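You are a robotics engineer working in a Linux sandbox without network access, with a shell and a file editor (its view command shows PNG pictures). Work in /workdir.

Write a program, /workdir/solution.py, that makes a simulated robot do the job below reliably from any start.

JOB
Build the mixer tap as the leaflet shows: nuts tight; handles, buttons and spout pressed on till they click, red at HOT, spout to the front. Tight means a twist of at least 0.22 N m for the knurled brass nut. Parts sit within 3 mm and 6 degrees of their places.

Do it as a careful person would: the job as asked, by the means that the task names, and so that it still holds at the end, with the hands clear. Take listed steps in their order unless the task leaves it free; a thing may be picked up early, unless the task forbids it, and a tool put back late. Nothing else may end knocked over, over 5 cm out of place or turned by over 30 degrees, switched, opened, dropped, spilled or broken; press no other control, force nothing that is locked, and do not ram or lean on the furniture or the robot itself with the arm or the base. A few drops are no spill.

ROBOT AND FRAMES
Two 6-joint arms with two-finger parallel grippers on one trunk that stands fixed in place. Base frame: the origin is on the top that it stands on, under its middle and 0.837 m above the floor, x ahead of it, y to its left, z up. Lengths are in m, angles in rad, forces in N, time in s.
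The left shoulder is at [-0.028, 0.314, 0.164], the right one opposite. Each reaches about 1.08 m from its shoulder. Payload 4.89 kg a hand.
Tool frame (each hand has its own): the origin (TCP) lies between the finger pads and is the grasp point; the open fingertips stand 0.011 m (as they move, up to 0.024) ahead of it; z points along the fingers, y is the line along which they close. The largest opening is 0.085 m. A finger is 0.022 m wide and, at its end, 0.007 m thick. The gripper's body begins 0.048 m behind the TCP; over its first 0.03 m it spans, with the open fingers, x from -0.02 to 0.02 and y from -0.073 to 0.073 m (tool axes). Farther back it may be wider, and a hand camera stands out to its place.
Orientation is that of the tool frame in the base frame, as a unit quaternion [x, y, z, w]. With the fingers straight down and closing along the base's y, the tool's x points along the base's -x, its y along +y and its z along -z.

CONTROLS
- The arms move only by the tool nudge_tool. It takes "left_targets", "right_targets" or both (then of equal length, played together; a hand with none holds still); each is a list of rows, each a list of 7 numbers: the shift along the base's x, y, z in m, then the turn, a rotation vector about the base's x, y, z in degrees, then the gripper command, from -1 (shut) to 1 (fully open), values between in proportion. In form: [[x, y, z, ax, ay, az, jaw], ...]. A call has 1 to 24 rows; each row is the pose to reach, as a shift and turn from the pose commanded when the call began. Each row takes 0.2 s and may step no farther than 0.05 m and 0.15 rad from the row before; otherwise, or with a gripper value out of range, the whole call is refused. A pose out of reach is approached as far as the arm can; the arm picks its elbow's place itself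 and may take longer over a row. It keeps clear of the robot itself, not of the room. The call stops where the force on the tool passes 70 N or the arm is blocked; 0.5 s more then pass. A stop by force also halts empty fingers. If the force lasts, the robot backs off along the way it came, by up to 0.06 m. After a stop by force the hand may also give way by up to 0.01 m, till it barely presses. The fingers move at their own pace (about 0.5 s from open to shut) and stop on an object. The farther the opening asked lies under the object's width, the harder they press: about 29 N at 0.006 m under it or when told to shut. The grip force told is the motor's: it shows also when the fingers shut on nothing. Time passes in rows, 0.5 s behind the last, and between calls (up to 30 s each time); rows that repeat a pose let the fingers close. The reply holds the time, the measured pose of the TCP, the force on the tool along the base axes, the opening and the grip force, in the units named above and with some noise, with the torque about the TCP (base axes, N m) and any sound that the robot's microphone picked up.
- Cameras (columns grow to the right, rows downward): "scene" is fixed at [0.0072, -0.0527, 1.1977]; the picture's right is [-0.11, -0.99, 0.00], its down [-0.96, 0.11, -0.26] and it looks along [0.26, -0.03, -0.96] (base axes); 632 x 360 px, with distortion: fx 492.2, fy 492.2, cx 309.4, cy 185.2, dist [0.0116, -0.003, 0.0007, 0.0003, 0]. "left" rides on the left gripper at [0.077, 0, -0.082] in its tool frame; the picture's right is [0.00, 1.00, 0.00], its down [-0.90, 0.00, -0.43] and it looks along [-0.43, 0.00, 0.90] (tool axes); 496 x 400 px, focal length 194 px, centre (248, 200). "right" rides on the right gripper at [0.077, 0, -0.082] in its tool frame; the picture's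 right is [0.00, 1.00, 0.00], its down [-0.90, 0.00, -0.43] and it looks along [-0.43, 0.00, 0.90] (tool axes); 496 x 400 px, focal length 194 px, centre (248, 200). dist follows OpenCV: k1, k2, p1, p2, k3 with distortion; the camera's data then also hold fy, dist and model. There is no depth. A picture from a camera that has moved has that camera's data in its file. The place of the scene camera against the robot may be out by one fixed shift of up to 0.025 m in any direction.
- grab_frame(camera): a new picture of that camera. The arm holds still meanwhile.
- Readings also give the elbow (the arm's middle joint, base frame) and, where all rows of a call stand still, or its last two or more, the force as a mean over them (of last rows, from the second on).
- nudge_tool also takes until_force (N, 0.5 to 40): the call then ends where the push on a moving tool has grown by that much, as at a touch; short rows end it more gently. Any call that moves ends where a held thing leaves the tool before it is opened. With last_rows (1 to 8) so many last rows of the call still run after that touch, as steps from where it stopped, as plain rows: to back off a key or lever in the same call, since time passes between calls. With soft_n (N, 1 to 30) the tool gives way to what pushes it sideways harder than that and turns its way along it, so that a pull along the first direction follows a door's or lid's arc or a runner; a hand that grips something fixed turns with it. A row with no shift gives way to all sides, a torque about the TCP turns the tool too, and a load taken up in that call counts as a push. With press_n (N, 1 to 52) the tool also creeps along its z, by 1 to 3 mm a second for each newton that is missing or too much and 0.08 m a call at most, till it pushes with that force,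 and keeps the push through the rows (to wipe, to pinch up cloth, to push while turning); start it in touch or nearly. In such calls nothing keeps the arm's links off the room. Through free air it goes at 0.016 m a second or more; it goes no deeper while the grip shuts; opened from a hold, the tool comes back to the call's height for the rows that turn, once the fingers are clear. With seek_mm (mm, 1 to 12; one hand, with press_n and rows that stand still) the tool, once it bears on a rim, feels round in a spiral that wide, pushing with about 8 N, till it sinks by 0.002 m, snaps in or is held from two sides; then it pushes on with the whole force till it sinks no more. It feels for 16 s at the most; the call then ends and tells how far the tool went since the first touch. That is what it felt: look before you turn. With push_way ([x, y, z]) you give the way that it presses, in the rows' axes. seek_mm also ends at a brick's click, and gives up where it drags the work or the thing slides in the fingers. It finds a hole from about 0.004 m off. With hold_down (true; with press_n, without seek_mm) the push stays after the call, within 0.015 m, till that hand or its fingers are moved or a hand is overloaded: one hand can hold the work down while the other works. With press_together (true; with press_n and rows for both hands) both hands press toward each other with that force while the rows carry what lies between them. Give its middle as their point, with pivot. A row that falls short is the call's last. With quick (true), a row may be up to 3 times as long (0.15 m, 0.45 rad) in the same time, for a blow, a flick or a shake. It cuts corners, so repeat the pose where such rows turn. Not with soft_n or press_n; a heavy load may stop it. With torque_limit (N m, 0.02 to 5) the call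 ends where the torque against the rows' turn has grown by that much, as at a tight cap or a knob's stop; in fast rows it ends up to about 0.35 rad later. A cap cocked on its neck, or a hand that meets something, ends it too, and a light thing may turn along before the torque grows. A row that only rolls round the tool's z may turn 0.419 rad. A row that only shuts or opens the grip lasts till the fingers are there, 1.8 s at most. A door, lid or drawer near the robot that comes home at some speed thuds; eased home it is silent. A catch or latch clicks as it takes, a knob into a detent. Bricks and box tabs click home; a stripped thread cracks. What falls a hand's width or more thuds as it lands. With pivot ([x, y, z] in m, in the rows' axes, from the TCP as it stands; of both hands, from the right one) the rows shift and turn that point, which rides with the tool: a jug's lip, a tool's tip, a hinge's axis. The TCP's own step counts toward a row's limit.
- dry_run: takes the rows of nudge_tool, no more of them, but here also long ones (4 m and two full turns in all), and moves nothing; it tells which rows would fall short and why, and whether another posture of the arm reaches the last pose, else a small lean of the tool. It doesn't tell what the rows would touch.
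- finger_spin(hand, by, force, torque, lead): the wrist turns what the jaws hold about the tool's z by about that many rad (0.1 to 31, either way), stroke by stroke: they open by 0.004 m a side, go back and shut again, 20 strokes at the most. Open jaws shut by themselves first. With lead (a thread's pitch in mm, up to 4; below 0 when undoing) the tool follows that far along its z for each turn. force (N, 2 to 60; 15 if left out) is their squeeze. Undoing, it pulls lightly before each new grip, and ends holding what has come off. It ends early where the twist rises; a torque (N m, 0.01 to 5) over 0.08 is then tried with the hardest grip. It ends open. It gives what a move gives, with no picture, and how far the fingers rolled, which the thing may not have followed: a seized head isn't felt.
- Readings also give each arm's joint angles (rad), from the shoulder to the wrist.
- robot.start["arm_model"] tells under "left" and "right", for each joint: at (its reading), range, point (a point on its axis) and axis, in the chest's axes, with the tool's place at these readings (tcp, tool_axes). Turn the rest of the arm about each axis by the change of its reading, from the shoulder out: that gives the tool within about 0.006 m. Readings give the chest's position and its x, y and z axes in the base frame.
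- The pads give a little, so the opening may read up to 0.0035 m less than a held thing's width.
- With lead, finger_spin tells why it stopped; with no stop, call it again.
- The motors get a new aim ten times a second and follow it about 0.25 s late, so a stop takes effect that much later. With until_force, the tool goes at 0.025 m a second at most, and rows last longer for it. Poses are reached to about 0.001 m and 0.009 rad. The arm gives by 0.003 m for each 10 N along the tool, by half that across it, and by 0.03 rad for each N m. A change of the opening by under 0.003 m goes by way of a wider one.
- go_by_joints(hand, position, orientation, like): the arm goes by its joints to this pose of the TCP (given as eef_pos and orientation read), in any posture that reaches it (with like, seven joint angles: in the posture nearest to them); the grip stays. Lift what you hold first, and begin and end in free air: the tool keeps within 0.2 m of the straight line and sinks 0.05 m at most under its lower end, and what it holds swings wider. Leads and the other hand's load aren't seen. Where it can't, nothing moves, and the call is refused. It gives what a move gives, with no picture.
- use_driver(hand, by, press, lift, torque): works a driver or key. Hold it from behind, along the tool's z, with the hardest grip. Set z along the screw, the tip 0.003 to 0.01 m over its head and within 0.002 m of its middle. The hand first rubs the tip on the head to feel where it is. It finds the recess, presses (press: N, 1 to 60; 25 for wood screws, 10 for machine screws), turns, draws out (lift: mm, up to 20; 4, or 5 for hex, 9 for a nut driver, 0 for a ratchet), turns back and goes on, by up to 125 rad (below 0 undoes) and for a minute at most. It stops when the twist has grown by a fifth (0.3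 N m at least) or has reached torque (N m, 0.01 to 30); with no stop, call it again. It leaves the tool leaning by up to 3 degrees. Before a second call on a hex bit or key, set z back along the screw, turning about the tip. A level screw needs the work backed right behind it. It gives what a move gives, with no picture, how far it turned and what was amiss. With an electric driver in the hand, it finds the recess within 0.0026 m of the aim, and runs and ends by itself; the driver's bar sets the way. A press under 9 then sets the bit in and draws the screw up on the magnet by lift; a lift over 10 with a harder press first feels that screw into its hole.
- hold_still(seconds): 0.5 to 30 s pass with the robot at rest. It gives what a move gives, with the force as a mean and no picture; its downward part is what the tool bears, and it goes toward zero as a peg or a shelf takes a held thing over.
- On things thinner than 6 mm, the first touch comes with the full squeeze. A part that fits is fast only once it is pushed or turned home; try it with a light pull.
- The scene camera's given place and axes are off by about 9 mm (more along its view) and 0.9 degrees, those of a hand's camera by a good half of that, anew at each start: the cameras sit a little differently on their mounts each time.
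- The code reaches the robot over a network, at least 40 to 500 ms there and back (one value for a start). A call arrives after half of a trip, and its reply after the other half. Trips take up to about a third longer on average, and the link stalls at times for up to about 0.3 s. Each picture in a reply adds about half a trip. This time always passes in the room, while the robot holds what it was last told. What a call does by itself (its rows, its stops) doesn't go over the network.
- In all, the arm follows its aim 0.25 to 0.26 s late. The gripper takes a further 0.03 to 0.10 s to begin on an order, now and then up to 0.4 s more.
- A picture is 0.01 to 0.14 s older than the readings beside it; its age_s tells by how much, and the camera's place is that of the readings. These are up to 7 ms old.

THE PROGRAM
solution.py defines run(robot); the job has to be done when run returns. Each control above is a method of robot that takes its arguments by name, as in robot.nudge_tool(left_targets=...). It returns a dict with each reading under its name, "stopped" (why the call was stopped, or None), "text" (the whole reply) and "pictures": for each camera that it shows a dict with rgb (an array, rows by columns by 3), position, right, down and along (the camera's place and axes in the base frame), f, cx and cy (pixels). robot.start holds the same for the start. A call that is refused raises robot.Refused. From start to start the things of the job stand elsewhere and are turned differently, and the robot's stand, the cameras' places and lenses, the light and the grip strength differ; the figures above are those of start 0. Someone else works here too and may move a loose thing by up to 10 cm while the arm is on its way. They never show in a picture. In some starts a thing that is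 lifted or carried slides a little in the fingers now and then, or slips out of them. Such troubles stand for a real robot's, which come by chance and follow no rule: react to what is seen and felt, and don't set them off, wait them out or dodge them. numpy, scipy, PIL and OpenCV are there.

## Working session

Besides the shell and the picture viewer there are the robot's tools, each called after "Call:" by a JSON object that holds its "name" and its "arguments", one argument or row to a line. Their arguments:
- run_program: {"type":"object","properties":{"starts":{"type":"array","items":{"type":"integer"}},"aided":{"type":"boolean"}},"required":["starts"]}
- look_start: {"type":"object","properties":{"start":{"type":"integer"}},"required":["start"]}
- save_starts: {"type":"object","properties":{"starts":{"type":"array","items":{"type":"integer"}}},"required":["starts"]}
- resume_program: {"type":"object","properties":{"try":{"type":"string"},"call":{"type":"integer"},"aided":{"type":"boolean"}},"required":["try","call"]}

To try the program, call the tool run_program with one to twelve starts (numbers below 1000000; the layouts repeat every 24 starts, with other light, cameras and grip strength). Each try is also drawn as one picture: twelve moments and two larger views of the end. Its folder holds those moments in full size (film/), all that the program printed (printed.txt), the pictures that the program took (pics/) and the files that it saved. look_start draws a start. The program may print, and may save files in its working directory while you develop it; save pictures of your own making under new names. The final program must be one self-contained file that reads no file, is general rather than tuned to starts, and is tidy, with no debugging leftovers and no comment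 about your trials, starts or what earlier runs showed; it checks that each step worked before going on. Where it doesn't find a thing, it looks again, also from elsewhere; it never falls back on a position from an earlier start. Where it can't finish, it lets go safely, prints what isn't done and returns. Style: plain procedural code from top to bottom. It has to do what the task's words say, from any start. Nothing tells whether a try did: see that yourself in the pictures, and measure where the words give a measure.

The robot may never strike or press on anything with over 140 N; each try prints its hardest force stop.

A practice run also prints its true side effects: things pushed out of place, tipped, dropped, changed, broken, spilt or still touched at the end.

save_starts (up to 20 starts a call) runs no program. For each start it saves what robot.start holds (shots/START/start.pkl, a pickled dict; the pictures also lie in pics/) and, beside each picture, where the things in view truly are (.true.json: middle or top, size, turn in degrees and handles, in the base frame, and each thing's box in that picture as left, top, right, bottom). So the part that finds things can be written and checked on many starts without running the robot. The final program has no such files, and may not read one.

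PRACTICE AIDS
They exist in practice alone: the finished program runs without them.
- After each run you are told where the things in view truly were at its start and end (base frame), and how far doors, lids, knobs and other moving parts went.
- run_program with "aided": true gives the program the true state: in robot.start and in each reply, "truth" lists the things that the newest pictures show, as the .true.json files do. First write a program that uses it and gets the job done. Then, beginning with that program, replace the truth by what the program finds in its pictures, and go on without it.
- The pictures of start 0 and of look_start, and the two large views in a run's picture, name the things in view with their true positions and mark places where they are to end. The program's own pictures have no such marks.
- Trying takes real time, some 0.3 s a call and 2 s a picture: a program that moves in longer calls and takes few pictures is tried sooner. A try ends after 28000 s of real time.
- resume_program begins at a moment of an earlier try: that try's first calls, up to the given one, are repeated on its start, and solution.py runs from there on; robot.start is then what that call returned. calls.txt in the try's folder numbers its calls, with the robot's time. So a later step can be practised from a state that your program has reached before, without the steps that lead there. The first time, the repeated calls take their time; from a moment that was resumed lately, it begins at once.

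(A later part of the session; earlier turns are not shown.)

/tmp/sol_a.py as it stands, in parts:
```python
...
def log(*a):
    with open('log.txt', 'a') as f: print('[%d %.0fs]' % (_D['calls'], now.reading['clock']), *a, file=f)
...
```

Call:
{"name": "run_program", "arguments": {
  "starts": [961,965,966,968,969,970,972,973,974,977,980,982]
}}

```text
start 961: the program ran to its end; ended at 1694 s after 843 calls; force stops 0; side effects: none; picture: runs/042_start961/film.png
truly, at the start (base frame, m): mixer body middle [0.341, -0.046, 0.029], turned -104.0 degrees; orange seal middle [0.198, -0.285, 0.022], turned -90.0 degrees; orange seal middle [0.198, -0.345, 0.022], turned -90.0 degrees; orange seal middle [0.198, -0.405, 0.022], turned -90.0 degrees; valve cartridge middle [0.329, -0.212, 0.026], turned 28.0 degrees; bell cover middle [0.452, -0.318, 0.017], turned -64.0 degrees; valve cartridge middle [0.203, -0.169, 0.026], turned 86.0 degrees; bell cover middle [0.487, -0.507, 0.017], turned -51.0 degrees; riser pipe middle [0.393, -0.38, 0.061], turned -90.0 degrees; coil spring middle [0.113, -0.303, 0.012], turned 90.0 degrees; black collar middle [0.14, -0.584, 0.005], turned 176.0 degrees; knurled brass nut middle [0.141, -0.205, 0.007], turned -156.0 degrees; knurled brass nut middle [0.253, -0.313, 0.017], turned 8.0 degrees; knurled brass nut middle [0.457, -0.215, 0.007], turned 18.0 degrees; cross handle middle [0.328, -0.441, 0.025], turned -90.0 degrees; red button middle [0.198, -0.465, 0.024], turned -90.0 degrees
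truly, at the end (base frame, m): mixer body middle [0.34, -0.046, 0.029], turned -105.0 degrees; bell cover middle [0.36, 0.028, 0.065], turned -49.0 degrees; bell cover middle [0.321, -0.12, 0.063], turned 24.0 degrees; riser pipe middle [0.34, -0.046, 0.1], turned -75.0 degrees; coil spring middle [0.34, -0.045, 0.094], turned 35.0 degrees; black collar middle [0.341, -0.046, 0.129], turned -62.0 degrees; knurled brass nut middle [0.34, -0.046, 0.056], turned -136.0 degrees; cross handle middle [0.36, 0.027, 0.097], turned -14.0 degrees; red button middle [0.36, 0.027, 0.112], turned 15.0 degrees; cross handle middle [0.321, -0.12, 0.096], turned -15.0 degrees; blue button middle [0.321, -0.12, 0.111], turned 31.0 degrees; swan neck middle [0.291, -0.034, 0.197], turned -105.0 degrees; tap nozzle middle [0.491, 0.318, 0.211], turned to -0.0 degrees (shut 0.0, open 28.0); checked cloth middle [0.212, 0.213, 0.01]; tap hose middle [0.595, 0.311, 0.346], turned to -0.0 degrees (shut 0.0, open 22.0); tap lever middle [0.609, 0.306, 0.123], turned to 0.0 degrees (shut 0.0, open 90.0)
truly, parts that move: tap nozzle turns from 0 (shut) to 28 (open) degrees: -0 at the start, -0 to -0 on the way, -0 at the end; tap hose turns from 0 (shut) to 22 (open) degrees: -0 at the start, -0 to -0 on the way, -0 at the end; tap lever turns from 0 (shut) to 90 (open) degrees: 0 at the start, 0 to 0 on the way, 0 at the end
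The nut at HOT is tight at 0.32 N m.
The nut at COLD is tight at 0.34 N m.
The nut in the middle is tight at 0.32 N m.
Trying again, as the right arm was held up on its way.
Trying again, as the right arm was held up on its way.
The tap is built.

start 965: the program ran to its end; ended at 1743 s after 964 calls; force stops 0; side effects: none; picture: runs/042_start965/film.png
truly, at the start (base frame, m): mixer body middle [0.337, -0.049, 0.028], turned -89.0 degrees; orange seal middle [0.248, -0.235, 0.022], turned -90.0 degrees; orange seal middle [0.248, -0.295, 0.022], turned -90.0 degrees; orange seal middle [0.248, -0.355, 0.022], turned -90.0 degrees; valve cartridge middle [0.499, -0.162, 0.026], turned 76.0 degrees; bell cover middle [0.463, -0.014, 0.017], turned 46.0 degrees; valve cartridge middle [0.344, -0.178, 0.016], turned 8.0 degrees; riser pipe middle [0.443, -0.33, 0.061], turned -90.0 degrees; coil spring middle [0.193, -0.46, 0.03], turned 63.0 degrees; black collar middle [0.186, -0.258, 0.005], turned -80.0 degrees; knurled brass nut middle [0.224, -0.101, 0.007], turned 156.0 degrees; knurled brass nut middle [0.506, -0.33, 0.007], turned -54.0 degrees; knurled brass nut middle [0.556, -0.463, 0.007], turned -118.0 degrees; cross handle middle [0.359, -0.376, 0.025], turned 107.0 degrees; red button middle [0.248, -0.415, 0.024], turned -90.0 degrees; cross handle middle [0.378, -0.47, 0.025], turned -90.0 degrees
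truly, at the end (base frame, m): mixer body middle [0.336, -0.048, 0.028], turned -89.0 degrees; bell cover middle [0.338, -0.124, 0.063], turned 50.0 degrees; bell cover middle [0.335, 0.029, 0.063], turned -6.0 degrees; cross handle middle [0.335, 0.028, 0.096], turned 91.0 degrees; red button middle [0.335, 0.028, 0.11], turned -60.0 degrees; cross handle middle [0.338, -0.124, 0.096], turned 1.0 degrees; blue button middle [0.338, -0.124, 0.11], turned -75.0 degrees; swan neck middle [0.285, -0.048, 0.196], turned -89.0 degrees; checked cloth middle [0.262, 0.263, 0.01]; tap nozzle middle [0.541, 0.368, 0.211], turned to -0.0 degrees (shut 0.0, open 28.0); tap lever middle [0.659, 0.356, 0.123], turned to 0.0 degrees (shut 0.0, open 90.0)
truly, parts that move: tap nozzle turns from 0 (shut) to 28 (open) degrees: -0 at the start, -0 to -0 on the way, -0 at the end; tap lever turns from 0 (shut) to 90 (open) degrees: 0 at the start, 0 to 0 on the way, 0 at the end
Trying again, as the cartridge slipped out of the fingers.
The nut at HOT is tight at 0.44 N m.
The nut at COLD is tight at 0.43 N m.
The nut in the middle is tight at 0.38 N m.
Trying again, as the fingers did not get the cover.
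Trying again, as the left arm does not get there.
Trying again, as the left arm does not get there.
Trying again, as the left arm does not get there.
The tap is built.

start 966: the program ran to its end; ended at 1418 s after 773 calls; force stops 0; side effects: none; picture: runs/042_start966/film.png
truly, at the start (base frame, m): mixer body middle [0.224, -0.008, 0.028], turned 112.0 degrees; orange seal middle [0.247, -0.355, 0.022], turned -90.0 degrees; valve cartridge middle [0.306, -0.39, 0.036], turned -73.0 degrees; bell cover middle [0.193, -0.473, 0.022], turned 179.0 degrees; valve cartridge middle [0.515, -0.167, 0.026], turned 125.0 degrees; bell cover middle [0.494, -0.517, 0.017], turned -87.0 degrees; riser pipe middle [0.442, -0.33, 0.061], turned -90.0 degrees; coil spring middle [0.498, -0.405, 0.03], turned 139.0 degrees; black collar middle [0.316, -0.531, 0.005], turned -74.0 degrees; knurled brass nut middle [0.19, -0.316, 0.007], turned 123.0 degrees; knurled brass nut middle [0.422, -0.063, 0.007], turned -27.0 degrees; knurled brass nut middle [0.448, -0.14, 0.007], turned -100.0 degrees; cross handle middle [0.377, -0.391, 0.025], turned -90.0 degrees; red button middle [0.247, -0.415, 0.024], turned -90.0 degrees; cross handle middle [0.377, -0.47, 0.025], turned -90.0 degrees; blue button middle [0.247, -0.475, 0.024], turned -90.0 degrees
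truly, at the end (base frame, m): mixer body middle [0.223, -0.008, 0.028], turned 112.0 degrees; bell cover middle [0.195, 0.063, 0.063], turned -153.0 degrees; bell cover middle [0.252, -0.078, 0.063], turned -27.0 degrees; riser pipe middle [0.223, -0.008, 0.099], turned -90.0 degrees; coil spring middle [0.224, -0.008, 0.093], turned -162.0 degrees; black collar middle [0.223, -0.007, 0.128], turned 31.0 degrees; knurled brass nut middle [0.223, -0.008, 0.056], turned 135.0 degrees; cross handle middle [0.252, -0.078, 0.096], turned -68.0 degrees; red button middle [0.252, -0.078, 0.11], turned -45.0 degrees; cross handle middle [0.195, 0.063, 0.096], turned 22.0 degrees; blue button middle [0.195, 0.063, 0.11], turned -60.0 degrees; swan neck middle [0.271, 0.012, 0.196], turned 113.0 degrees; checked cloth middle [0.262, 0.263, 0.01]; tap nozzle middle [0.541, 0.368, 0.211], turned to -0.0 degrees (shut 0.0, open 28.0); tap lever middle [0.659, 0.355, 0.123], turned to 0.0 degrees (shut 0.0, open 90.0); tap spout middle [0.699, 0.354, 0.238], turned to -0.0 degrees (shut 0.0, open 60.0)
truly, parts that move: tap nozzle turns from 0 (shut) to 28 (open) degrees: -0 at the start, -0 to -0 on the way, -0 at the end; top counter drawer slides from 0 (shut) to 380 (open) mm: 0 at the start, 0 to 0 on the way, 0 at the end; tap lever turns from 0 (shut) to 90 (open) degrees: 0 at the start, 0 to 0 on the way, 0 at the end; tap spout turns from 0 (shut) to 60 (open) degrees: -0 at the start, -0 to -0 on the way, -0 at the end
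The nut at HOT is tight at 0.37 N m.
The nut at COLD is tight at 0.46 N m.
The nut in the middle is tight at 0.43 N m.
The tap is built.

start 968: the program ran to its end; ended at 1628 s after 899 calls; force stops 0; side effects: none; picture: runs/042_start968/film.png
truly, at the start (base frame, m): mixer body middle [0.288, 0.097, 0.028], turned -34.0 degrees; orange seal middle [0.248, -0.185, 0.022], turned -90.0 degrees; orange seal middle [0.248, -0.245, 0.022], turned -90.0 degrees; orange seal middle [0.248, -0.305, 0.022], turned -90.0 degrees; valve cartridge middle [0.532, -0.393, 0.009], turned 51.0 degrees; bell cover middle [0.19, -0.349, 0.017], turned 70.0 degrees; valve cartridge middle [0.517, -0.28, 0.026], turned -146.0 degrees; bell cover middle [0.193, -0.146, 0.017], turned -111.0 degrees; riser pipe middle [0.443, -0.28, 0.061], turned -90.0 degrees; coil spring middle [0.447, -0.49, 0.03], turned -159.0 degrees; black collar middle [0.313, -0.367, 0.015], turned -90.0 degrees; knurled brass nut middle [0.289, -0.156, 0.017], turned 88.0 degrees; knurled brass nut middle [0.365, -0.159, 0.017], turned -154.0 degrees; knurled brass nut middle [0.468, 0.07, 0.007], turned -39.0 degrees; cross handle middle [0.378, -0.341, 0.025], turned -90.0 degrees; red button middle [0.248, -0.365, 0.024], turned -90.0 degrees
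truly, at the end (base frame, m): mixer body middle [0.288, 0.096, 0.028], turned -34.0 degrees; bell cover middle [0.351, 0.053, 0.063], turned 99.0 degrees; bell cover middle [0.225, 0.138, 0.063], turned -96.0 degrees; coil spring middle [0.288, 0.096, 0.093], turned -68.0 degrees; black collar middle [0.288, 0.096, 0.128], turned -61.0 degrees; knurled brass nut middle [0.288, 0.096, 0.056], turned -145.0 degrees; cross handle middle [0.225, 0.138, 0.096], turned -34.0 degrees; red button middle [0.225, 0.138, 0.11], turned -60.0 degrees; cross handle middle [0.351, 0.054, 0.096], turned -34.0 degrees; blue button middle [0.351, 0.054, 0.11], turned -60.0 degrees; swan neck middle [0.259, 0.054, 0.196], turned -34.0 degrees; checked cloth middle [0.262, 0.313, 0.01]; tap nozzle middle [0.541, 0.418, 0.211], turned to -0.0 degrees (shut 0.0, open 28.0); tap hose middle [0.645, 0.411, 0.346], turned to -0.0 degrees (shut 0.0, open 22.0); tap lever middle [0.659, 0.406, 0.123], turned to 0.0 degrees (shut 0.0, open 90.0); tap spout middle [0.699, 0.404, 0.238], turned to -0.0 degrees (shut 0.0, open 60.0)
truly, parts that move: tap nozzle turns from 0 (shut) to 28 (open) degrees: -0 at the start, -0 to -0 on the way, -0 at the end; tap hose turns from 0 (shut) to 22 (open) degrees: -0 at the start, -0 to -0 on the way, -0 at the end; tap lever turns from 0 (shut) to 90 (open) degrees: 0 at the start, 0 to 0 on the way, 0 at the end; tap spout turns from 0 (shut) to 60 (open) degrees: -0 at the start, -0 to -0 on the way, -0 at the end
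Trying again, as the nut slipped out of the fingers.
The nut at HOT is tight at 0.46 N m.
The nut at COLD is tight at 0.35 N m.
The nut in the middle is tight at 0.38 N m.
Trying again, as the fingers did not get the cover.
The tap is built.

start 969: the program ran to its end; ended at 1400 s after 732 calls; force stops 0; side effects: none; picture: runs/042_start969/film.png
truly, at the start (base frame, m): mixer body middle [0.315, 0.0, 0.028], turned -4.0 degrees; orange seal middle [0.248, -0.235, 0.022], turned -90.0 degrees; orange seal middle [0.248, -0.295, 0.022], turned -90.0 degrees; orange seal middle [0.248, -0.355, 0.022], turned -90.0 degrees; valve cartridge middle [0.472, -0.175, 0.026], turned 114.0 degrees; bell cover middle [0.352, -0.213, 0.027], turned -134.0 degrees; valve cartridge middle [0.481, -0.117, 0.026], turned 12.0 degrees; bell cover middle [0.502, -0.335, 0.017], turned 145.0 degrees; riser pipe middle [0.443, -0.33, 0.061], turned -90.0 degrees; coil spring middle [0.187, -0.48, 0.03], turned 17.0 degrees; black collar middle [0.592, -0.389, 0.005], turned -137.0 degrees; knurled brass nut middle [0.232, -0.138, 0.007], turned 57.0 degrees; knurled brass nut middle [0.188, -0.243, 0.007], turned 49.0 degrees; knurled brass nut middle [0.19, -0.403, 0.007], turned 174.0 degrees; cross handle middle [0.377, -0.391, 0.025], turned -90.0 degrees; red button middle [0.248, -0.415, 0.024], turned -90.0 degrees
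truly, at the end (base frame, m): mixer body middle [0.314, 0.001, 0.028], turned -4.0 degrees; bell cover middle [0.237, 0.006, 0.063], turned -119.0 degrees; bell cover middle [0.39, -0.003, 0.063], turned 174.0 degrees; riser pipe middle [0.314, 0.001, 0.099], turned -75.0 degrees; coil spring middle [0.313, 0.001, 0.093], turned 78.0 degrees; black collar middle [0.315, 0.001, 0.128], turned -77.0 degrees; knurled brass nut middle [0.314, 0.001, 0.056], turned 171.0 degrees; cross handle middle [0.238, 0.006, 0.096], turned -93.0 degrees; red button middle [0.238, 0.006, 0.11], turned -75.0 degrees; cross handle middle [0.39, -0.004, 0.096], turned -4.0 degrees; blue button middle [0.39, -0.004, 0.11], turned -90.0 degrees; swan neck middle [0.31, -0.05, 0.196], turned -4.0 degrees; checked cloth middle [0.262, 0.263, 0.01]; tap nozzle middle [0.541, 0.368, 0.211], turned to -0.0 degrees (shut 0.0, open 28.0); tap lever middle [0.659, 0.356, 0.123], turned to 0.0 degrees (shut 0.0, open 90.0); tap spout middle [0.699, 0.354, 0.238], turned to -0.0 degrees (shut 0.0, open 60.0)
truly, parts that move: tap nozzle turns from 0 (shut) to 28 (open) degrees: -0 at the start, -0 to -0 on the way, -0 at the end; tap lever turns from 0 (shut) to 90 (open) degrees: 0 at the start, 0 to 0 on the way, 0 at the end; tap spout turns from 0 (shut) to 60 (open) degrees: -0 at the start, -0 to -0 on the way, -0 at the end
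The nut at HOT is tight at 0.42 N m.
The nut at COLD is tight at 0.42 N m.
The nut in the middle is tight at 0.37 N m.
The tap is built.

start 970: the program ran to its end; ended at 1427 s after 803 calls; force stops 0; side effects: none; picture: runs/042_start970/film.png
truly, at the start (base frame, m): mixer body middle [0.329, 0.029, 0.028], turned -178.0 degrees; orange seal middle [0.248, -0.235, 0.022], turned -90.0 degrees; orange seal middle [0.248, -0.295, 0.022], turned -90.0 degrees; orange seal middle [0.248, -0.355, 0.022], turned -90.0 degrees; valve cartridge middle [0.502, -0.386, 0.026], turned -10.0 degrees; bell cover middle [0.506, -0.224, 0.017], turned -12.0 degrees; valve cartridge middle [0.185, -0.322, 0.026], turned 139.0 degrees; bell cover middle [0.32, -0.074, 0.017], turned -88.0 degrees; riser pipe middle [0.443, -0.33, 0.061], turned -90.0 degrees; coil spring middle [0.199, -0.224, 0.03], turned -165.0 degrees; black collar middle [0.487, -0.307, 0.01], turned 9.0 degrees; knurled brass nut middle [0.191, -0.505, 0.007], turned 44.0 degrees; knurled brass nut middle [0.467, -0.15, 0.007], turned -100.0 degrees; knurled brass nut middle [0.209, -0.135, 0.007], turned -102.0 degrees; cross handle middle [0.378, -0.391, 0.025], turned -90.0 degrees; red button middle [0.248, -0.415, 0.024], turned -90.0 degrees
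truly, at the end (base frame, m): mixer body middle [0.329, 0.028, 0.028], turned -178.0 degrees; bell cover middle [0.253, 0.025, 0.063], turned 33.0 degrees; bell cover middle [0.405, 0.031, 0.063], turned -88.0 degrees; coil spring middle [0.329, 0.027, 0.093], turned -137.0 degrees; black collar middle [0.328, 0.029, 0.128], turned 17.0 degrees; knurled brass nut middle [0.329, 0.028, 0.056], turned 130.0 degrees; cross handle middle [0.253, 0.025, 0.096], turned 2.0 degrees; red button middle [0.404, 0.031, 0.11], turned -60.0 degrees; cross handle middle [0.404, 0.031, 0.096], turned 3.0 degrees; blue button middle [0.253, 0.025, 0.11], turned -75.0 degrees; swan neck middle [0.326, 0.079, 0.196], turned -177.0 degrees; checked cloth middle [0.262, 0.263, 0.01]; tap nozzle middle [0.541, 0.368, 0.211], turned to -0.0 degrees (shut 0.0, open 28.0); tap hose middle [0.645, 0.361, 0.346], turned to -0.0 degrees (shut 0.0, open 22.0); tap lever middle [0.659, 0.356, 0.123], turned to 0.0 degrees (shut 0.0, open 90.0); tap spout middle [0.699, 0.354, 0.238], turned to -0.0 degrees (shut 0.0, open 60.0)
truly, parts that move: tap nozzle turns from 0 (shut) to 28 (open) degrees: -0 at the start, -0 to -0 on the way, -0 at the end; tap hose turns from 0 (shut) to 22 (open) degrees: -0 at the start, -0 to -0 on the way, -0 at the end; tap lever turns from 0 (shut) to 90 (open) degrees: 0 at the start, 0 to 0 on the way, 0 at the end; tap spout turns from 0 (shut) to 60 (open) degrees: -0 at the start, -0 to -0 on the way, -0 at the end
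The nut at HOT is tight at 0.48 N m.
The nut at COLD is tight at 0.34 N m.
The nut in the middle is tight at 0.51 N m.
The tap is built.

start 972: the program ran to its end; ended at 2279 s after 1050 calls; force stops 0; side effects: none; picture: runs/042_start972/film.png
truly, at the start (base frame, m): mixer body middle [0.257, -0.015, 0.028], turned -30.0 degrees; orange seal middle [0.248, -0.355, 0.022], turned -90.0 degrees; valve cartridge middle [0.201, -0.249, 0.026], turned -84.0 degrees; bell cover middle [0.481, -0.129, 0.017], turned -45.0 degrees; valve cartridge middle [0.256, -0.528, 0.026], turned -151.0 degrees; bell cover middle [0.336, -0.164, 0.017], turned -172.0 degrees; riser pipe middle [0.443, -0.33, 0.061], turned -90.0 degrees; coil spring middle [0.513, -0.256, 0.012], turned -90.0 degrees; black collar middle [0.197, -0.333, 0.005], turned 68.0 degrees; knurled brass nut middle [0.44, -0.021, 0.007], turned 51.0 degrees; knurled brass nut middle [0.53, -0.458, 0.007], turned 29.0 degrees; knurled brass nut middle [0.203, -0.387, 0.013], turned -175.0 degrees; cross handle middle [0.378, -0.391, 0.025], turned -90.0 degrees; red button middle [0.248, -0.415, 0.024], turned -90.0 degrees; cross handle middle [0.378, -0.47, 0.025], turned -90.0 degrees; blue button middle [0.248, -0.475, 0.024], turned -90.0 degrees
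truly, at the end (base frame, m): mixer body middle [0.256, -0.015, 0.028], turned -30.0 degrees; bell cover middle [0.191, 0.023, 0.063], turned -60.0 degrees; bell cover middle [0.322, -0.054, 0.063], turned -157.0 degrees; coil spring middle [0.256, -0.015, 0.093], turned -161.0 degrees; black collar middle [0.257, -0.015, 0.128], turned 84.0 degrees; knurled brass nut middle [0.256, -0.015, 0.056], turned -174.0 degrees; cross handle middle [0.191, 0.023, 0.096], turned -120.0 degrees; red button middle [0.191, 0.023, 0.11], turned -75.0 degrees; cross handle middle [0.322, -0.053, 0.096], turned -30.0 degrees; blue button middle [0.322, -0.053, 0.11], turned -45.0 degrees; swan neck middle [0.231, -0.059, 0.196], turned -30.0 degrees; checked cloth middle [0.262, 0.263, 0.01]; tap nozzle middle [0.541, 0.368, 0.211], turned to -0.0 degrees (shut 0.0, open 28.0); tap hose middle [0.645, 0.361, 0.346], turned to -0.0 degrees (shut 0.0, open 22.0); tap lever middle [0.659, 0.356, 0.123], turned to 0.0 degrees (shut 0.0, open 90.0); tap spout middle [0.699, 0.354, 0.238], turned to -0.0 degrees (shut 0.0, open 60.0)
truly, parts that move: tap nozzle turns from 0 (shut) to 28 (open) degrees: -0 at the start, -0 to -0 on the way, -0 at the end; top counter drawer slides from 0 (shut) to 380 (open) mm: 0 at the start, 0 to 0 on the way, 0 at the end; tap hose turns from 0 (shut) to 22 (open) degrees: -0 at the start, -0 to -0 on the way, -0 at the end; tap lever turns from 0 (shut) to 90 (open) degrees: 0 at the start, 0 to 0 on the way, 0 at the end; tap spout turns from 0 (shut) to 60 (open) degrees: -0 at the start, -0 to -0 on the way, -0 at the end
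The nut at HOT is tight at 0.34 N m.
The nut at COLD is tight at 0.38 N m.
The nut in the middle is tight at 0.29 N m.
Trying again, as the spring is not where it was.
Trying again, as the spring is not where it was.
The tap is built.

start 973: the program ran to its end; ended at 1492 s after 856 calls; force stops 0; side effects: none; picture: runs/042_start973/film.png
truly, at the start (base frame, m): mixer body middle [0.281, -0.027, 0.028], turned 34.0 degrees; orange seal middle [0.253, -0.237, 0.022], turned -95.0 degrees; orange seal middle [0.248, -0.297, 0.022], turned -95.0 degrees; orange seal middle [0.243, -0.357, 0.022], turned -95.0 degrees; valve cartridge middle [0.526, -0.372, 0.009], turned -97.0 degrees; bell cover middle [0.495, -0.113, 0.017], turned -108.0 degrees; valve cartridge middle [0.381, -0.28, 0.036], turned -115.0 degrees; bell cover middle [0.491, -0.421, 0.017], turned -92.0 degrees; riser pipe middle [0.44, -0.347, 0.061], turned -95.0 degrees; coil spring middle [0.348, -0.219, 0.04], turned 165.0 degrees; black collar middle [0.301, -0.457, 0.015], turned 103.0 degrees; knurled brass nut middle [0.188, -0.341, 0.007], turned -54.0 degrees; knurled brass nut middle [0.298, -0.331, 0.017], turned 42.0 degrees; knurled brass nut middle [0.209, -0.259, 0.014], turned -10.0 degrees; cross handle middle [0.37, -0.403, 0.025], turned -95.0 degrees; red button middle [0.238, -0.416, 0.024], turned -95.0 degrees
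truly, at the end (base frame, m): mixer body middle [0.28, -0.026, 0.028], turned 34.0 degrees; bell cover middle [0.218, -0.068, 0.063], turned -123.0 degrees; bell cover middle [0.343, 0.017, 0.063], turned -32.0 degrees; coil spring middle [0.28, -0.027, 0.093], turned -179.0 degrees; black collar middle [0.28, -0.025, 0.128], turned 119.0 degrees; knurled brass nut middle [0.28, -0.026, 0.056], turned 6.0 degrees; cross handle middle [0.343, 0.017, 0.096], turned -56.0 degrees; red button middle [0.217, -0.069, 0.11], turned -95.0 degrees; cross handle middle [0.217, -0.069, 0.096], turned -56.0 degrees; blue button middle [0.343, 0.017, 0.11], turned -66.0 degrees; swan neck middle [0.309, -0.068, 0.196], turned 34.0 degrees; checked cloth middle [0.262, 0.263, 0.01]; tap nozzle middle [0.541, 0.368, 0.211], turned to -0.0 degrees (shut 0.0, open 28.0); tap hose middle [0.645, 0.361, 0.346], turned to -0.0 degrees (shut 0.0, open 22.0); tap lever middle [0.659, 0.355, 0.123], turned to 0.0 degrees (shut 0.0, open 90.0); tap spout middle [0.699, 0.354, 0.238], turned to -0.0 degrees (shut 0.0, open 60.0)
truly, parts that move: tap nozzle turns from 0 (shut) to 28 (open) degrees: -0 at the start, -0 to -0 on the way, -0 at the end; tap hose turns from 0 (shut) to 22 (open) degrees: -0 at the start, -0 to -0 on the way, -0 at the end; tap lever turns from 0 (shut) to 90 (open) degrees: 0 at the start, 0 to 0 on the way, 0 at the end; tap spout turns from 0 (shut) to 60 (open) degrees: -0 at the start, -0 to -0 on the way, -0 at the end
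The nut at HOT is tight at 0.38 N m.
The nut at COLD is tight at 0.46 N m.
The nut in the middle is tight at 0.30 N m.
The tap is built.

start 974: the program ran to its end; ended at 1583 s after 859 calls; force stops 0; side effects: none; picture: runs/042_start974/film.png
truly, at the start (base frame, m): mixer body middle [0.327, -0.119, 0.028], turned -94.0 degrees; orange seal middle [0.248, -0.335, 0.022], turned -90.0 degrees; orange seal middle [0.248, -0.395, 0.022], turned -90.0 degrees; orange seal middle [0.248, -0.455, 0.022], turned -90.0 degrees; valve cartridge middle [0.489, -0.258, 0.026], turned -90.0 degrees; bell cover middle [0.333, -0.296, 0.024], turned 171.0 degrees; valve cartridge middle [0.488, -0.548, 0.027], turned -134.0 degrees; bell cover middle [0.445, -0.145, 0.017], turned 120.0 degrees; riser pipe middle [0.443, -0.43, 0.061], turned -90.0 degrees; coil spring middle [0.319, -0.636, 0.03], turned 132.0 degrees; black collar middle [0.231, -0.268, 0.005], turned 162.0 degrees; knurled brass nut middle [0.511, -0.362, 0.007], turned 23.0 degrees; knurled brass nut middle [0.518, -0.487, 0.007], turned -52.0 degrees; knurled brass nut middle [0.186, -0.529, 0.007], turned 119.0 degrees; cross handle middle [0.377, -0.491, 0.025], turned -90.0 degrees; red button middle [0.248, -0.515, 0.024], turned -90.0 degrees
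truly, at the end (base frame, m): mixer body middle [0.326, -0.119, 0.028], turned -94.0 degrees; bell cover middle [0.322, -0.196, 0.063], turned -177.0 degrees; bell cover middle [0.331, -0.043, 0.063], turned 135.0 degrees; riser pipe middle [0.326, -0.12, 0.099], turned -45.0 degrees; coil spring middle [0.327, -0.119, 0.093], turned -125.0 degrees; black collar middle [0.326, -0.12, 0.128], turned 176.0 degrees; knurled brass nut middle [0.326, -0.119, 0.056], turned -133.0 degrees; cross handle middle [0.331, -0.044, 0.096], turned -3.0 degrees; red button middle [0.331, -0.044, 0.11], turned -45.0 degrees; cross handle middle [0.321, -0.195, 0.096], turned -3.0 degrees; blue button middle [0.321, -0.195, 0.11], turned -16.0 degrees; swan neck middle [0.275, -0.117, 0.196], turned -93.0 degrees; tap nozzle middle [0.541, 0.268, 0.211], turned to -0.0 degrees (shut 0.0, open 28.0); checked cloth middle [0.262, 0.163, 0.01]; tap hose middle [0.645, 0.261, 0.346], turned to -0.0 degrees (shut 0.0, open 22.0); tap lever middle [0.659, 0.256, 0.123], turned to 0.0 degrees (shut 0.0, open 90.0)
truly, parts that move: tap nozzle turns from 0 (shut) to 28 (open) degrees: -0 at the start, -0 to -0 on the way, -0 at the end; tap hose turns from 0 (shut) to 22 (open) degrees: -0 at the start, -0 to -0 on the way, -0 at the end; tap lever turns from 0 (shut) to 90 (open) degrees: 0 at the start, 0 to 0 on the way, 0 at the end
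Trying again, as the cartridge is not where it was.
The nut at HOT is tight at 0.40 N m.
The nut at COLD is tight at 0.41 N m.
The nut in the middle is tight at 0.35 N m.
The tap is built.

start 977: the program ran to its end; ended at 1608 s after 861 calls; force stops 0; side effects: none; picture: runs/042_start977/film.png
truly, at the start (base frame, m): mixer body middle [0.396, -0.096, 0.029], turned -101.0 degrees; orange seal middle [0.247, -0.335, 0.022], turned -90.0 degrees; orange seal middle [0.247, -0.395, 0.022], turned -90.0 degrees; orange seal middle [0.247, -0.455, 0.022], turned -90.0 degrees; valve cartridge middle [0.313, -0.438, 0.036], turned 27.0 degrees; bell cover middle [0.501, -0.367, 0.017], turned -76.0 degrees; valve cartridge middle [0.216, -0.286, 0.026], turned -142.0 degrees; bell cover middle [0.51, -0.531, 0.017], turned 161.0 degrees; riser pipe middle [0.442, -0.43, 0.061], turned -90.0 degrees; coil spring middle [0.352, -0.372, 0.04], turned -114.0 degrees; black collar middle [0.292, -0.507, 0.015], turned 171.0 degrees; knurled brass nut middle [0.478, -0.275, 0.007], turned -119.0 degrees; knurled brass nut middle [0.23, -0.221, 0.007], turned -49.0 degrees; knurled brass nut middle [0.197, -0.566, 0.007], turned -175.0 degrees; cross handle middle [0.377, -0.491, 0.025], turned -90.0 degrees; red button middle [0.247, -0.515, 0.024], turned -90.0 degrees
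truly, at the end (base frame, m): mixer body middle [0.395, -0.097, 0.029], turned -102.0 degrees; bell cover middle [0.411, -0.023, 0.065], turned -31.0 degrees; bell cover middle [0.38, -0.171, 0.063], turned -149.0 degrees; riser pipe middle [0.395, -0.097, 0.1], turned -46.0 degrees; coil spring middle [0.396, -0.097, 0.094], turned -56.0 degrees; black collar middle [0.395, -0.097, 0.129], turned -96.0 degrees; knurled brass nut middle [0.395, -0.097, 0.056], turned -100.0 degrees; cross handle middle [0.38, -0.172, 0.096], turned -11.0 degrees; red button middle [0.41, -0.023, 0.112], turned 15.0 degrees; cross handle middle [0.41, -0.023, 0.097], turned -12.0 degrees; blue button middle [0.38, -0.172, 0.111], turned 16.0 degrees; swan neck middle [0.345, -0.087, 0.197], turned -102.0 degrees; tap nozzle middle [0.541, 0.268, 0.211], turned to -0.0 degrees (shut 0.0, open 28.0); checked cloth middle [0.262, 0.163, 0.01]; tap lever middle [0.659, 0.255, 0.123], turned to 0.0 degrees (shut 0.0, open 90.0); tap spout middle [0.699, 0.254, 0.238], turned to -0.0 degrees (shut 0.0, open 60.0)
truly, parts that move: tap nozzle turns from 0 (shut) to 28 (open) degrees: -0 at the start, -0 to -0 on the way, -0 at the end; tap lever turns from 0 (shut) to 90 (open) degrees: 0 at the start, 0 to 0 on the way, 0 at the end; tap spout turns from 0 (shut) to 60 (open) degrees: -0 at the start, -0 to -0 on the way, -0 at the end
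The nut at HOT is tight at 0.36 N m.
The nut at COLD is tight at 0.38 N m.
The nut in the middle is tight at 0.36 N m.
The tap is built.

start 980: the program ran to its end; ended at 1735 s after 833 calls; force stops 0; side effects: none; picture: runs/042_start980/film.png
truly, at the start (base frame, m): mixer body middle [0.249, -0.123, 0.028], turned 1.0 degrees; orange seal middle [0.198, -0.285, 0.022], turned -90.0 degrees; orange seal middle [0.198, -0.345, 0.022], turned -90.0 degrees; orange seal middle [0.198, -0.405, 0.022], turned -90.0 degrees; valve cartridge middle [0.329, -0.033, 0.026], turned -142.0 degrees; bell cover middle [0.453, -0.409, 0.017], turned 117.0 degrees; valve cartridge middle [0.151, -0.291, 0.026], turned -56.0 degrees; bell cover middle [0.448, -0.199, 0.017], turned -159.0 degrees; riser pipe middle [0.393, -0.38, 0.061], turned -90.0 degrees; coil spring middle [0.476, -0.533, 0.03], turned 25.0 degrees; black collar middle [0.24, -0.501, 0.015], turned -121.0 degrees; knurled brass nut middle [0.152, -0.511, 0.013], turned 62.0 degrees; knurled brass nut middle [0.408, -0.106, 0.007], turned -75.0 degrees; knurled brass nut middle [0.242, -0.226, 0.007], turned -68.0 degrees; cross handle middle [0.328, -0.441, 0.025], turned -90.0 degrees; cross handle middle [0.328, -0.52, 0.025], turned -90.0 degrees
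truly, at the end (base frame, m): mixer body middle [0.249, -0.122, 0.028], turned 1.0 degrees; valve cartridge middle [0.173, -0.124, 0.074], turned -158.0 degrees; bell cover middle [0.172, -0.124, 0.063], turned 177.0 degrees; valve cartridge middle [0.324, -0.121, 0.074], turned -41.0 degrees; bell cover middle [0.325, -0.12, 0.063], turned -144.0 degrees; riser pipe middle [0.249, -0.122, 0.099], turned -90.0 degrees; coil spring middle [0.248, -0.123, 0.093], turned 113.0 degrees; black collar middle [0.249, -0.122, 0.128], turned -31.0 degrees; knurled brass nut middle [0.249, -0.122, 0.056], turned 148.0 degrees; knurled brass nut middle [0.173, -0.124, 0.056], turned -106.0 degrees; knurled brass nut middle [0.325, -0.12, 0.056], turned -98.0 degrees; cross handle middle [0.173, -0.124, 0.096], turned 1.0 degrees; red button middle [0.173, -0.124, 0.11], turned 30.0 degrees; cross handle middle [0.325, -0.12, 0.096], turned 1.0 degrees; blue button middle [0.325, -0.12, 0.11], turned 15.0 degrees; swan neck middle [0.25, -0.173, 0.196], turned 1.0 degrees
truly, parts that move: tap nozzle turns from 0 (shut) to 28 (open) degrees: -0 at the start, -0 to -0 on the way, -0 at the end
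The nut at HOT is tight at 0.37 N m.
The nut at COLD is tight at 0.35 N m.
Trying again, as the right arm was held up on its way.
The nut in the middle is tight at 0.45 N m.
The tap is built.

start 982: the program ran to its end; ended at 1844 s after 931 calls; force stops 0; side effects: none; picture: runs/042_start982/film.png
truly, at the start (base frame, m): mixer body middle [0.368, 0.009, 0.028], turned 177.0 degrees; orange seal middle [0.247, -0.235, 0.022], turned -90.0 degrees; orange seal middle [0.247, -0.295, 0.022], turned -90.0 degrees; orange seal middle [0.247, -0.355, 0.022], turned -90.0 degrees; valve cartridge middle [0.313, -0.208, 0.036], turned 15.0 degrees; bell cover middle [0.339, -0.271, 0.027], turned -57.0 degrees; valve cartridge middle [0.532, -0.355, 0.026], turned -38.0 degrees; bell cover middle [0.195, -0.222, 0.022], turned 22.0 degrees; riser pipe middle [0.442, -0.33, 0.061], turned -90.0 degrees; coil spring middle [0.268, -0.533, 0.03], turned -122.0 degrees; black collar middle [0.185, -0.524, 0.005], turned 104.0 degrees; knurled brass nut middle [0.203, -0.357, 0.013], turned 101.0 degrees; knurled brass nut middle [0.506, -0.202, 0.007], turned -55.0 degrees; knurled brass nut middle [0.605, -0.402, 0.007], turned -138.0 degrees; cross handle middle [0.377, -0.391, 0.025], turned -90.0 degrees; red button middle [0.247, -0.415, 0.024], turned -90.0 degrees
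truly, at the end (base frame, m): mixer body middle [0.367, 0.009, 0.028], turned 177.0 degrees; bell cover middle [0.443, 0.005, 0.063], turned -87.0 degrees; bell cover middle [0.291, 0.014, 0.063], turned 50.0 degrees; riser pipe middle [0.366, 0.01, 0.099], turned -75.0 degrees; coil spring middle [0.367, 0.009, 0.093], turned -3.0 degrees; black collar middle [0.367, 0.009, 0.128], turned -152.0 degrees; knurled brass nut middle [0.367, 0.009, 0.056], turned 147.0 degrees; cross handle middle [0.442, 0.005, 0.096], turned -94.0 degrees; red button middle [0.442, 0.005, 0.11], turned 15.0 degrees; cross handle middle [0.291, 0.014, 0.096], turned -3.0 degrees; blue button middle [0.291, 0.014, 0.11], turned -45.0 degrees; swan neck middle [0.369, 0.06, 0.196], turned 177.0 degrees; checked cloth middle [0.262, 0.263, 0.01]; tap nozzle middle [0.541, 0.368, 0.211], turned to -0.0 degrees (shut 0.0, open 28.0); tap hose middle [0.645, 0.361, 0.346], turned to -0.0 degrees (shut 0.0, open 22.0); tap lever middle [0.659, 0.355, 0.123], turned to 0.0 degrees (shut 0.0, open 90.0)
truly, parts that move: tap nozzle turns from 0 (shut) to 28 (open) degrees: -0 at the start, -0 to -0 on the way, -0 at the end; tap hose turns from 0 (shut) to 22 (open) degrees: -0 at the start, -0 to -0 on the way, -0 at the end; tap lever turns from 0 (shut) to 90 (open) degrees: 0 at the start, 0 to 0 on the way, 0 at the end
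The nut at HOT is tight at 0.37 N m.
The nut at COLD is tight at 0.35 N m.
Trying again, as the nut slipped out of the fingers.
The nut in the middle is tight at 0.50 N m.
Trying again, as something is in the way of the spring.
Trying again, as the collar slipped out of the fingers.
The tap is built.
```

```bash
cd /workdir; ls runs/042_start961; head -c 900 runs/042_start961/calls.txt; echo; for d in runs/042_start*; do echo "${d#*start} $(grep -o -i 'snap\|pop\|thud\|crack\|blocked\|knock' $d/calls.txt | sort | uniq -c | tr '\n' ' ')"; done; grep -h "held up" -B3 runs/03[89]*/log.txt runs/04[01]*/log.txt | cut -c1-330 | head -40
```

```text
calls.txt
film
film.png
pics
printed.txt
solution.py
1 4.7 s nudge_tool
2 9.2 s nudge_tool
3 11.6 s nudge_tool
4 12.9 s hold_still
5 13.3 s grab_frame
6 16.9 s nudge_tool
7 18.2 s hold_still
8 18.5 s grab_frame
9 21.4 s nudge_tool
10 22.7 s hold_still
11 23.1 s grab_frame
12 26.1 s nudge_tool
13 27.5 s hold_still
14 27.8 s grab_frame
15 30.7 s nudge_tool
16 32.0 s hold_still
17 32.4 s grab_frame
18 36.1 s nudge_tool
19 37.4 s hold_still
20 37.8 s grab_frame
21 40.5 s nudge_tool
22 41.8 s hold_still
23 42.2 s grab_frame
24 45.3 s nudge_tool
25 46.6 s hold_still
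26 47.0 s grab_frame
27 50.6 s nudge_tool
28 51.9 s hold_still
29 52.3 s grab_frame
30 54.6 s nudge_tool
31 55.9 s hold_still
32 56.3 s grab_frame
33 61.6 s nudge_tool
34 66.0 s nudge_tool
35 70.6 s nudge_tool
36 71.9 s hold_still
37 72.3 s grab_frame
38 75.4 s nudge_tool
39 76.7 s hold_still
40 77.1 s grab_frame
41 79.4 s nudge_tool
42 80.7 s hold_still
43 81.0 s grab_frame
44 83.3 
961 
965 
966 
968 
969 
970 
972 
973 
974 
977 
980 
982 
[667 1448s] plan blue button left lean 15 [7. 0.] open 32 tilt 0 [ 233.9 -476.2   19. ] world 15 15 seat
[668 1452s]    . nudge left 11  [ 239.5 -474.4  112.4] F [-0.3, 0.9, 0.8] w 0.0312   
[669 1454s]    . hold_ right 0 {'seconds': 1.0} [-426.4 -676.3  334.7] F [-0.8, 0.8, -0.2] w 0.0457   
[669 1454s] TROUBLE the left arm was held up on its way
--
[669 1454s] plan blue button left lean -15 [7. 0.] open 32 tilt 0 [ 233.9 -476.2   19. ] world -15 -15 seat
[670 1460s]    . nudge left 20  [ 230.1 -478.7  134.5] F [-0.1, 0.3, -0.6] w 0.0312   
[671 1462s]    . hold_ right 0 {'seconds': 1.0} [-426.4 -676.3  334.7] F [-0.1, 0.5, 0.4] w 0.0457   
[671 1462s] TROUBLE the left arm was held up on its way
--
[71 157s]    . nudge right 24  [  28.3 -922.2  304.8] F [-0.9, 0.6, 0.4] w 0.0852   
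[72 160s]    . nudge right 13  [-428.6 -678.6  334.2] F [0.9, 0.3, -0.5] w 0.0852   
[73 163s]    . nudge left 24  [260.9 168.8 297.5] F [-0.3, 0.0, 0.1] w 0.0323   {'stopped': 'stopped in row 8 (left hand): the arm was blocked (forearm on something outside); the commanded pose is now the measured one', 'the left forearm leant on something, up to 128 N': '', 'hardest press of base, trunk or arm so far': '90 N', 
[73 163s] TROUBLE the left arm was held up on its way
--
[1189 2356s] ===== spout 2
[1189 2356s] plan spout right lean 60 [0. 0.] open 30 tilt 92 [ 261.9 -426.9   22.8] world -32 60 seat
[1190 2390s]    . nudge left 24  [240.8  59.1 321.7] F [-0.2, 0.3, -0.7] w 0.0301   {'stopped': 'stopped in row 14 (left hand): the arm was blocked (forearm on something outside); the commanded pose is now the measured one', 'the left forearm leant on something, up to 66 N': '', 'hardest press of base, trunk or arm so far': '90 
[1190 2390s] TROUBLE the left arm was held up on its way
--
[746 1294s]    . nudge right 24  [ 193.4 -918.   327.7] F [-0.4, -0.3, 0.5] w 0.0251   
[747 1299s]    . nudge right 17  [-421.5 -673.3  331.3] F [0.7, 0.2, -0.4] w 0.0251   
[748 1300s]    . hold_ right 0 {'seconds': 1.0} [-420.5 -673.6  331.2] F [-0.3, 0.0, -0.5] w 0.0251   
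[748 1300s] TROUBLE the right arm was held up on its way
--
[355 608s]    . nudge right 24  [ 496.5 -661.   285.3] F [0.2, -1.5, 0.4] w 0.045   
[356 613s]    . nudge right 24  [-349.2 -774.3  332.5] F [-0.5, -0.2, 0.2] w 0.045   
[357 615s]    . hold_ right 0 {'seconds': 1.0} [-349.  -774.3  332.5] F [0.2, -0.8, 0.2] w 0.045   
[357 615s] TROUBLE the right arm was held up on its way
--
[358 623s]    . nudge right 1  [ 160.3 -514.7   60.4] F [-0.2, -0.8, -1.0] w 0.0346   
[359 625s]    . nudge right 19  [ 173.6 -486.1   74.4] F [0.0, -0.6, -0.3] w 0.0346   {'right hand out of reach, approached as far as the arm can': "row 6 (row 6: the arm would meet the robot's body; short by 0.013 m and 0.122 rad)", 'text': "right hand out of reach, approached as far as the arm can: row 6 (row 6: the arm would 
[360 626s]    . hold_ right 0 {'seconds': 1.0} [ 173.6 -486.1   74.3] F [0.0, 0.1, 0.3] w 0.0346   
[360 626s] TROUBLE the right arm was held up on its way
--
[844 1521s]    . nudge right 24  [ 438.4 -804.4  298.8] F [0.0, -0.4, -0.4] w 0.0459   
[845 1526s]    . nudge right 24  [-428.1 -679.7  340.3] F [-0.7, 0.7, 0.7] w 0.0459   
[846 1528s]    . hold_ right 0 {'seconds': 1.0} [-427.9 -680.6  340.1] F [-0.1, 0.0, -0.5] w 0.0459   
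[846 1528s] TROUBLE the right arm was held up on its way
--
```

```bash
cd /workdir && python3 - <<'E'
from PIL import Image,ImageDraw
import glob
ds=sorted(glob.glob('runs/042_start*')); W=Image.new('RGB',(4*400,3*323))
for i,d in enumerate(ds):
    f=sorted(x for x in glob.glob(d+'/pics/*.png') if 'scene' not in x)[-1]
    im=Image.open(f).convert('RGB').resize((400,323)); ImageDraw.Draw(im).text((4,4),d[-3:]+' '+f.split('/')[-1],fill='yellow'); W.paste(im,(i%4*400,i//4*323))
W.save('/tmp/ends.png')
E
```

```text
(no output)
```

View /tmp/ends.png

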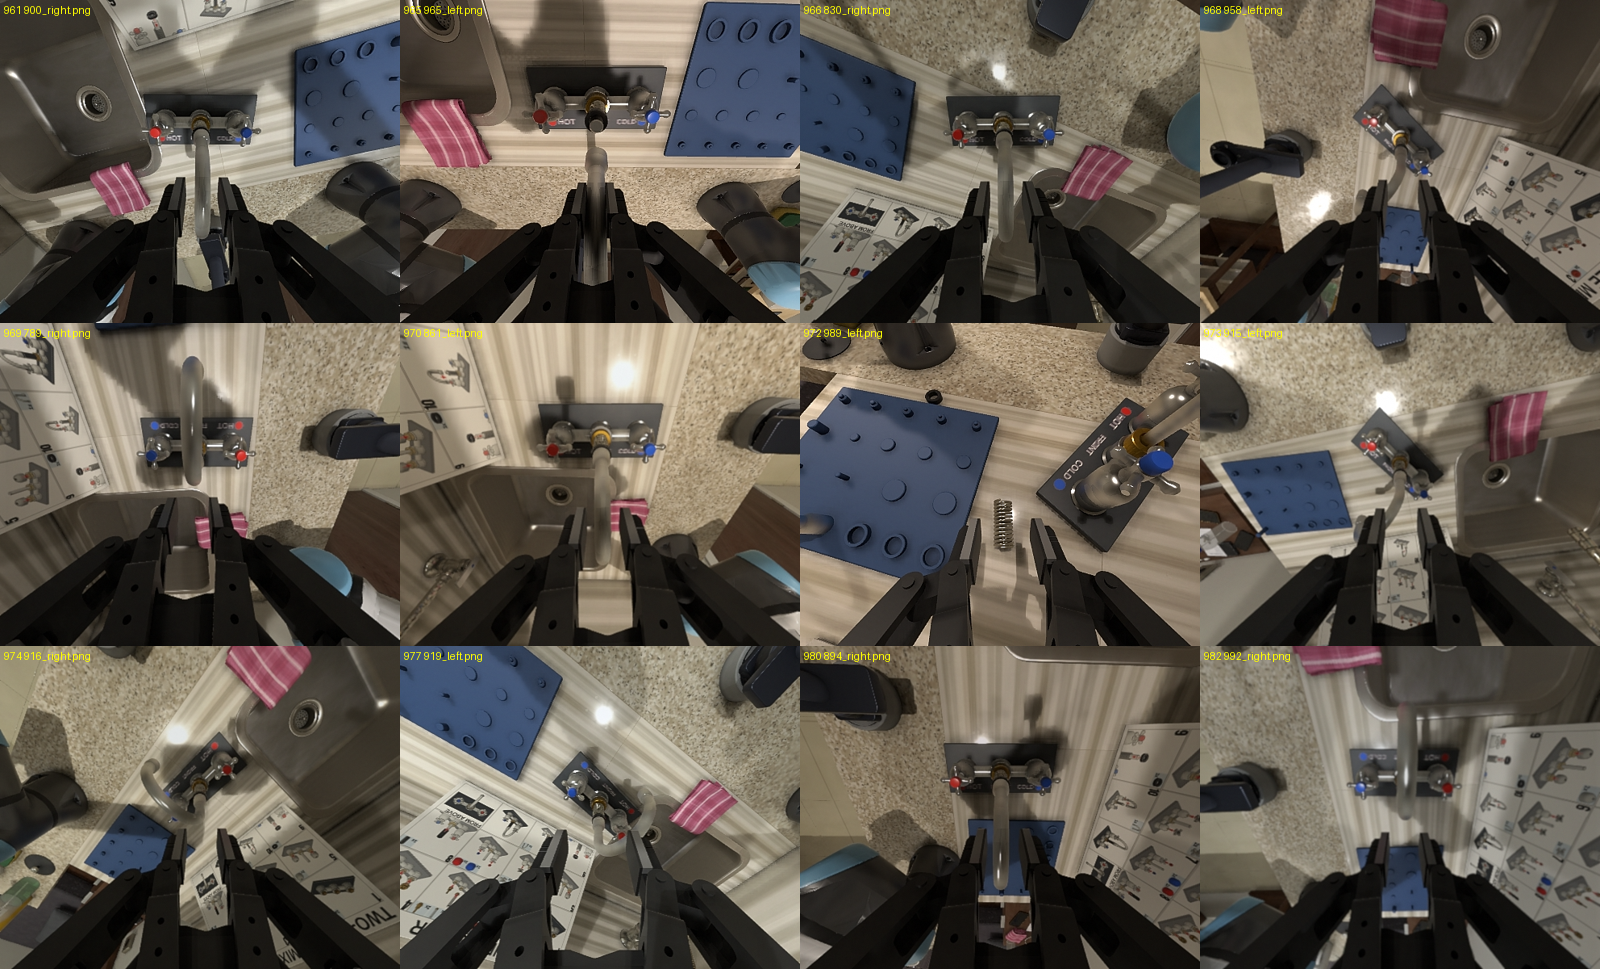

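```bash
cd /workdir && grep -c "leant\|hardest press" runs/03[5-9]*/log.txt runs/04[01]*/log.txt | grep -v ":0"; grep -c "held up" runs/03[89]*/log.txt runs/04[01]*/log.txt | grep -v ":0"; grep -h "meet the robot\|out of reach" runs/039*/log.txt runs/04[01]*/log.txt | cut -c1-260 | head -20
```

```text
runs/037_start354/log.txt:26
runs/038_start494/log.txt:812
runs/038_start493/log.txt:2
runs/038_start494/log.txt:2
runs/039_start602/log.txt:1
runs/039_start611/log.txt:1
runs/039_start620/log.txt:1
runs/040_start729/log.txt:1
runs/041_start861/log.txt:1
[359 625s]    . nudge right 19  [ 173.6 -486.1   74.4] F [0.0, -0.6, -0.3] w 0.0346   {'right hand out of reach, approached as far as the arm can': "row 6 (row 6: the arm would meet the robot's body; short by 0.013 m and 0.122 rad)", 'text': "right hand out of
[720 1400s]    . nudge left 18 {'until_force': 5} [ 187.  -475.7   87.3] F [-0.6, -0.1, -0.3] w 0.0577   {'left hand out of reach, approached as far as the arm can': "row 7 (row 7: the arm would meet the robot's body; short by 0.006 m and 0.0 rad)", 'text': "l
```

```bash
cd /workdir && for d in runs/042_start*; do echo -n "${d#*start}:$(awk '{if(p=="hold_still"&&$4!="grab_frame")c++; p=$4} END{print c+0}' $d/calls.txt)/$(grep -c 'held up' $d/printed.txt) "; done; echo; grep -l -i "crack" runs/*/log.txt | head -3; python3 - <<'E'
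import re,glob,numpy as np
M=[]
for f in sorted(glob.glob('runs/04[01]*/log.txt')+glob.glob('runs/039*/log.txt')):
    for part in open(f).read().split('===== tighten')[1:]:
        t=[float(x) for x in re.findall(r'twist (\S+)',part.split('=====')[0])]; M.append((max(t),t[-4:]))
M.sort(); print(len(M),np.percentile([m[0] for m in M],[0,10,50,90,100])); print(*M[-6:],*M[:5],sep='\n')
E
grep -h "hardest\|force stop" runs/04[01]*/log.txt | head -3; cat runs/042_start965/printed.txt | head -3
```

```text
961:2/2 965:0/0 966:0/0 968:0/0 969:0/0 970:0/0 972:0/0 973:0/0 974:0/0 977:0/0 980:1/1 982:0/0 
108 [0.28 0.34 0.39 0.49 0.65]
(0.52, [0.27, 0.26, 0.52])
(0.53, [0.23, 0.06, -0.34, 0.53])
(0.54, [0.14, 0.34, 0.33, 0.54])
(0.56, [0.22, 0.32, 0.28, 0.56])
(0.57, [0.3, 0.57])
(0.65, [0.32, 0.65])
(0.28, [0.24, 0.22, 0.14, 0.13])
(0.29, [-0.09, 0.2, 0.29, 0.2])
(0.29, [0.26, 0.17, 0.16, 0.11])
(0.3, [0.22, 0.3, 0.2, 0.03])
(0.31, [0.05, 0.17, 0.11, -0.04])
Trying again, as the cartridge slipped out of the fingers.
The nut at HOT is tight at 0.44 N m.
The nut at COLD is tight at 0.43 N m.
```

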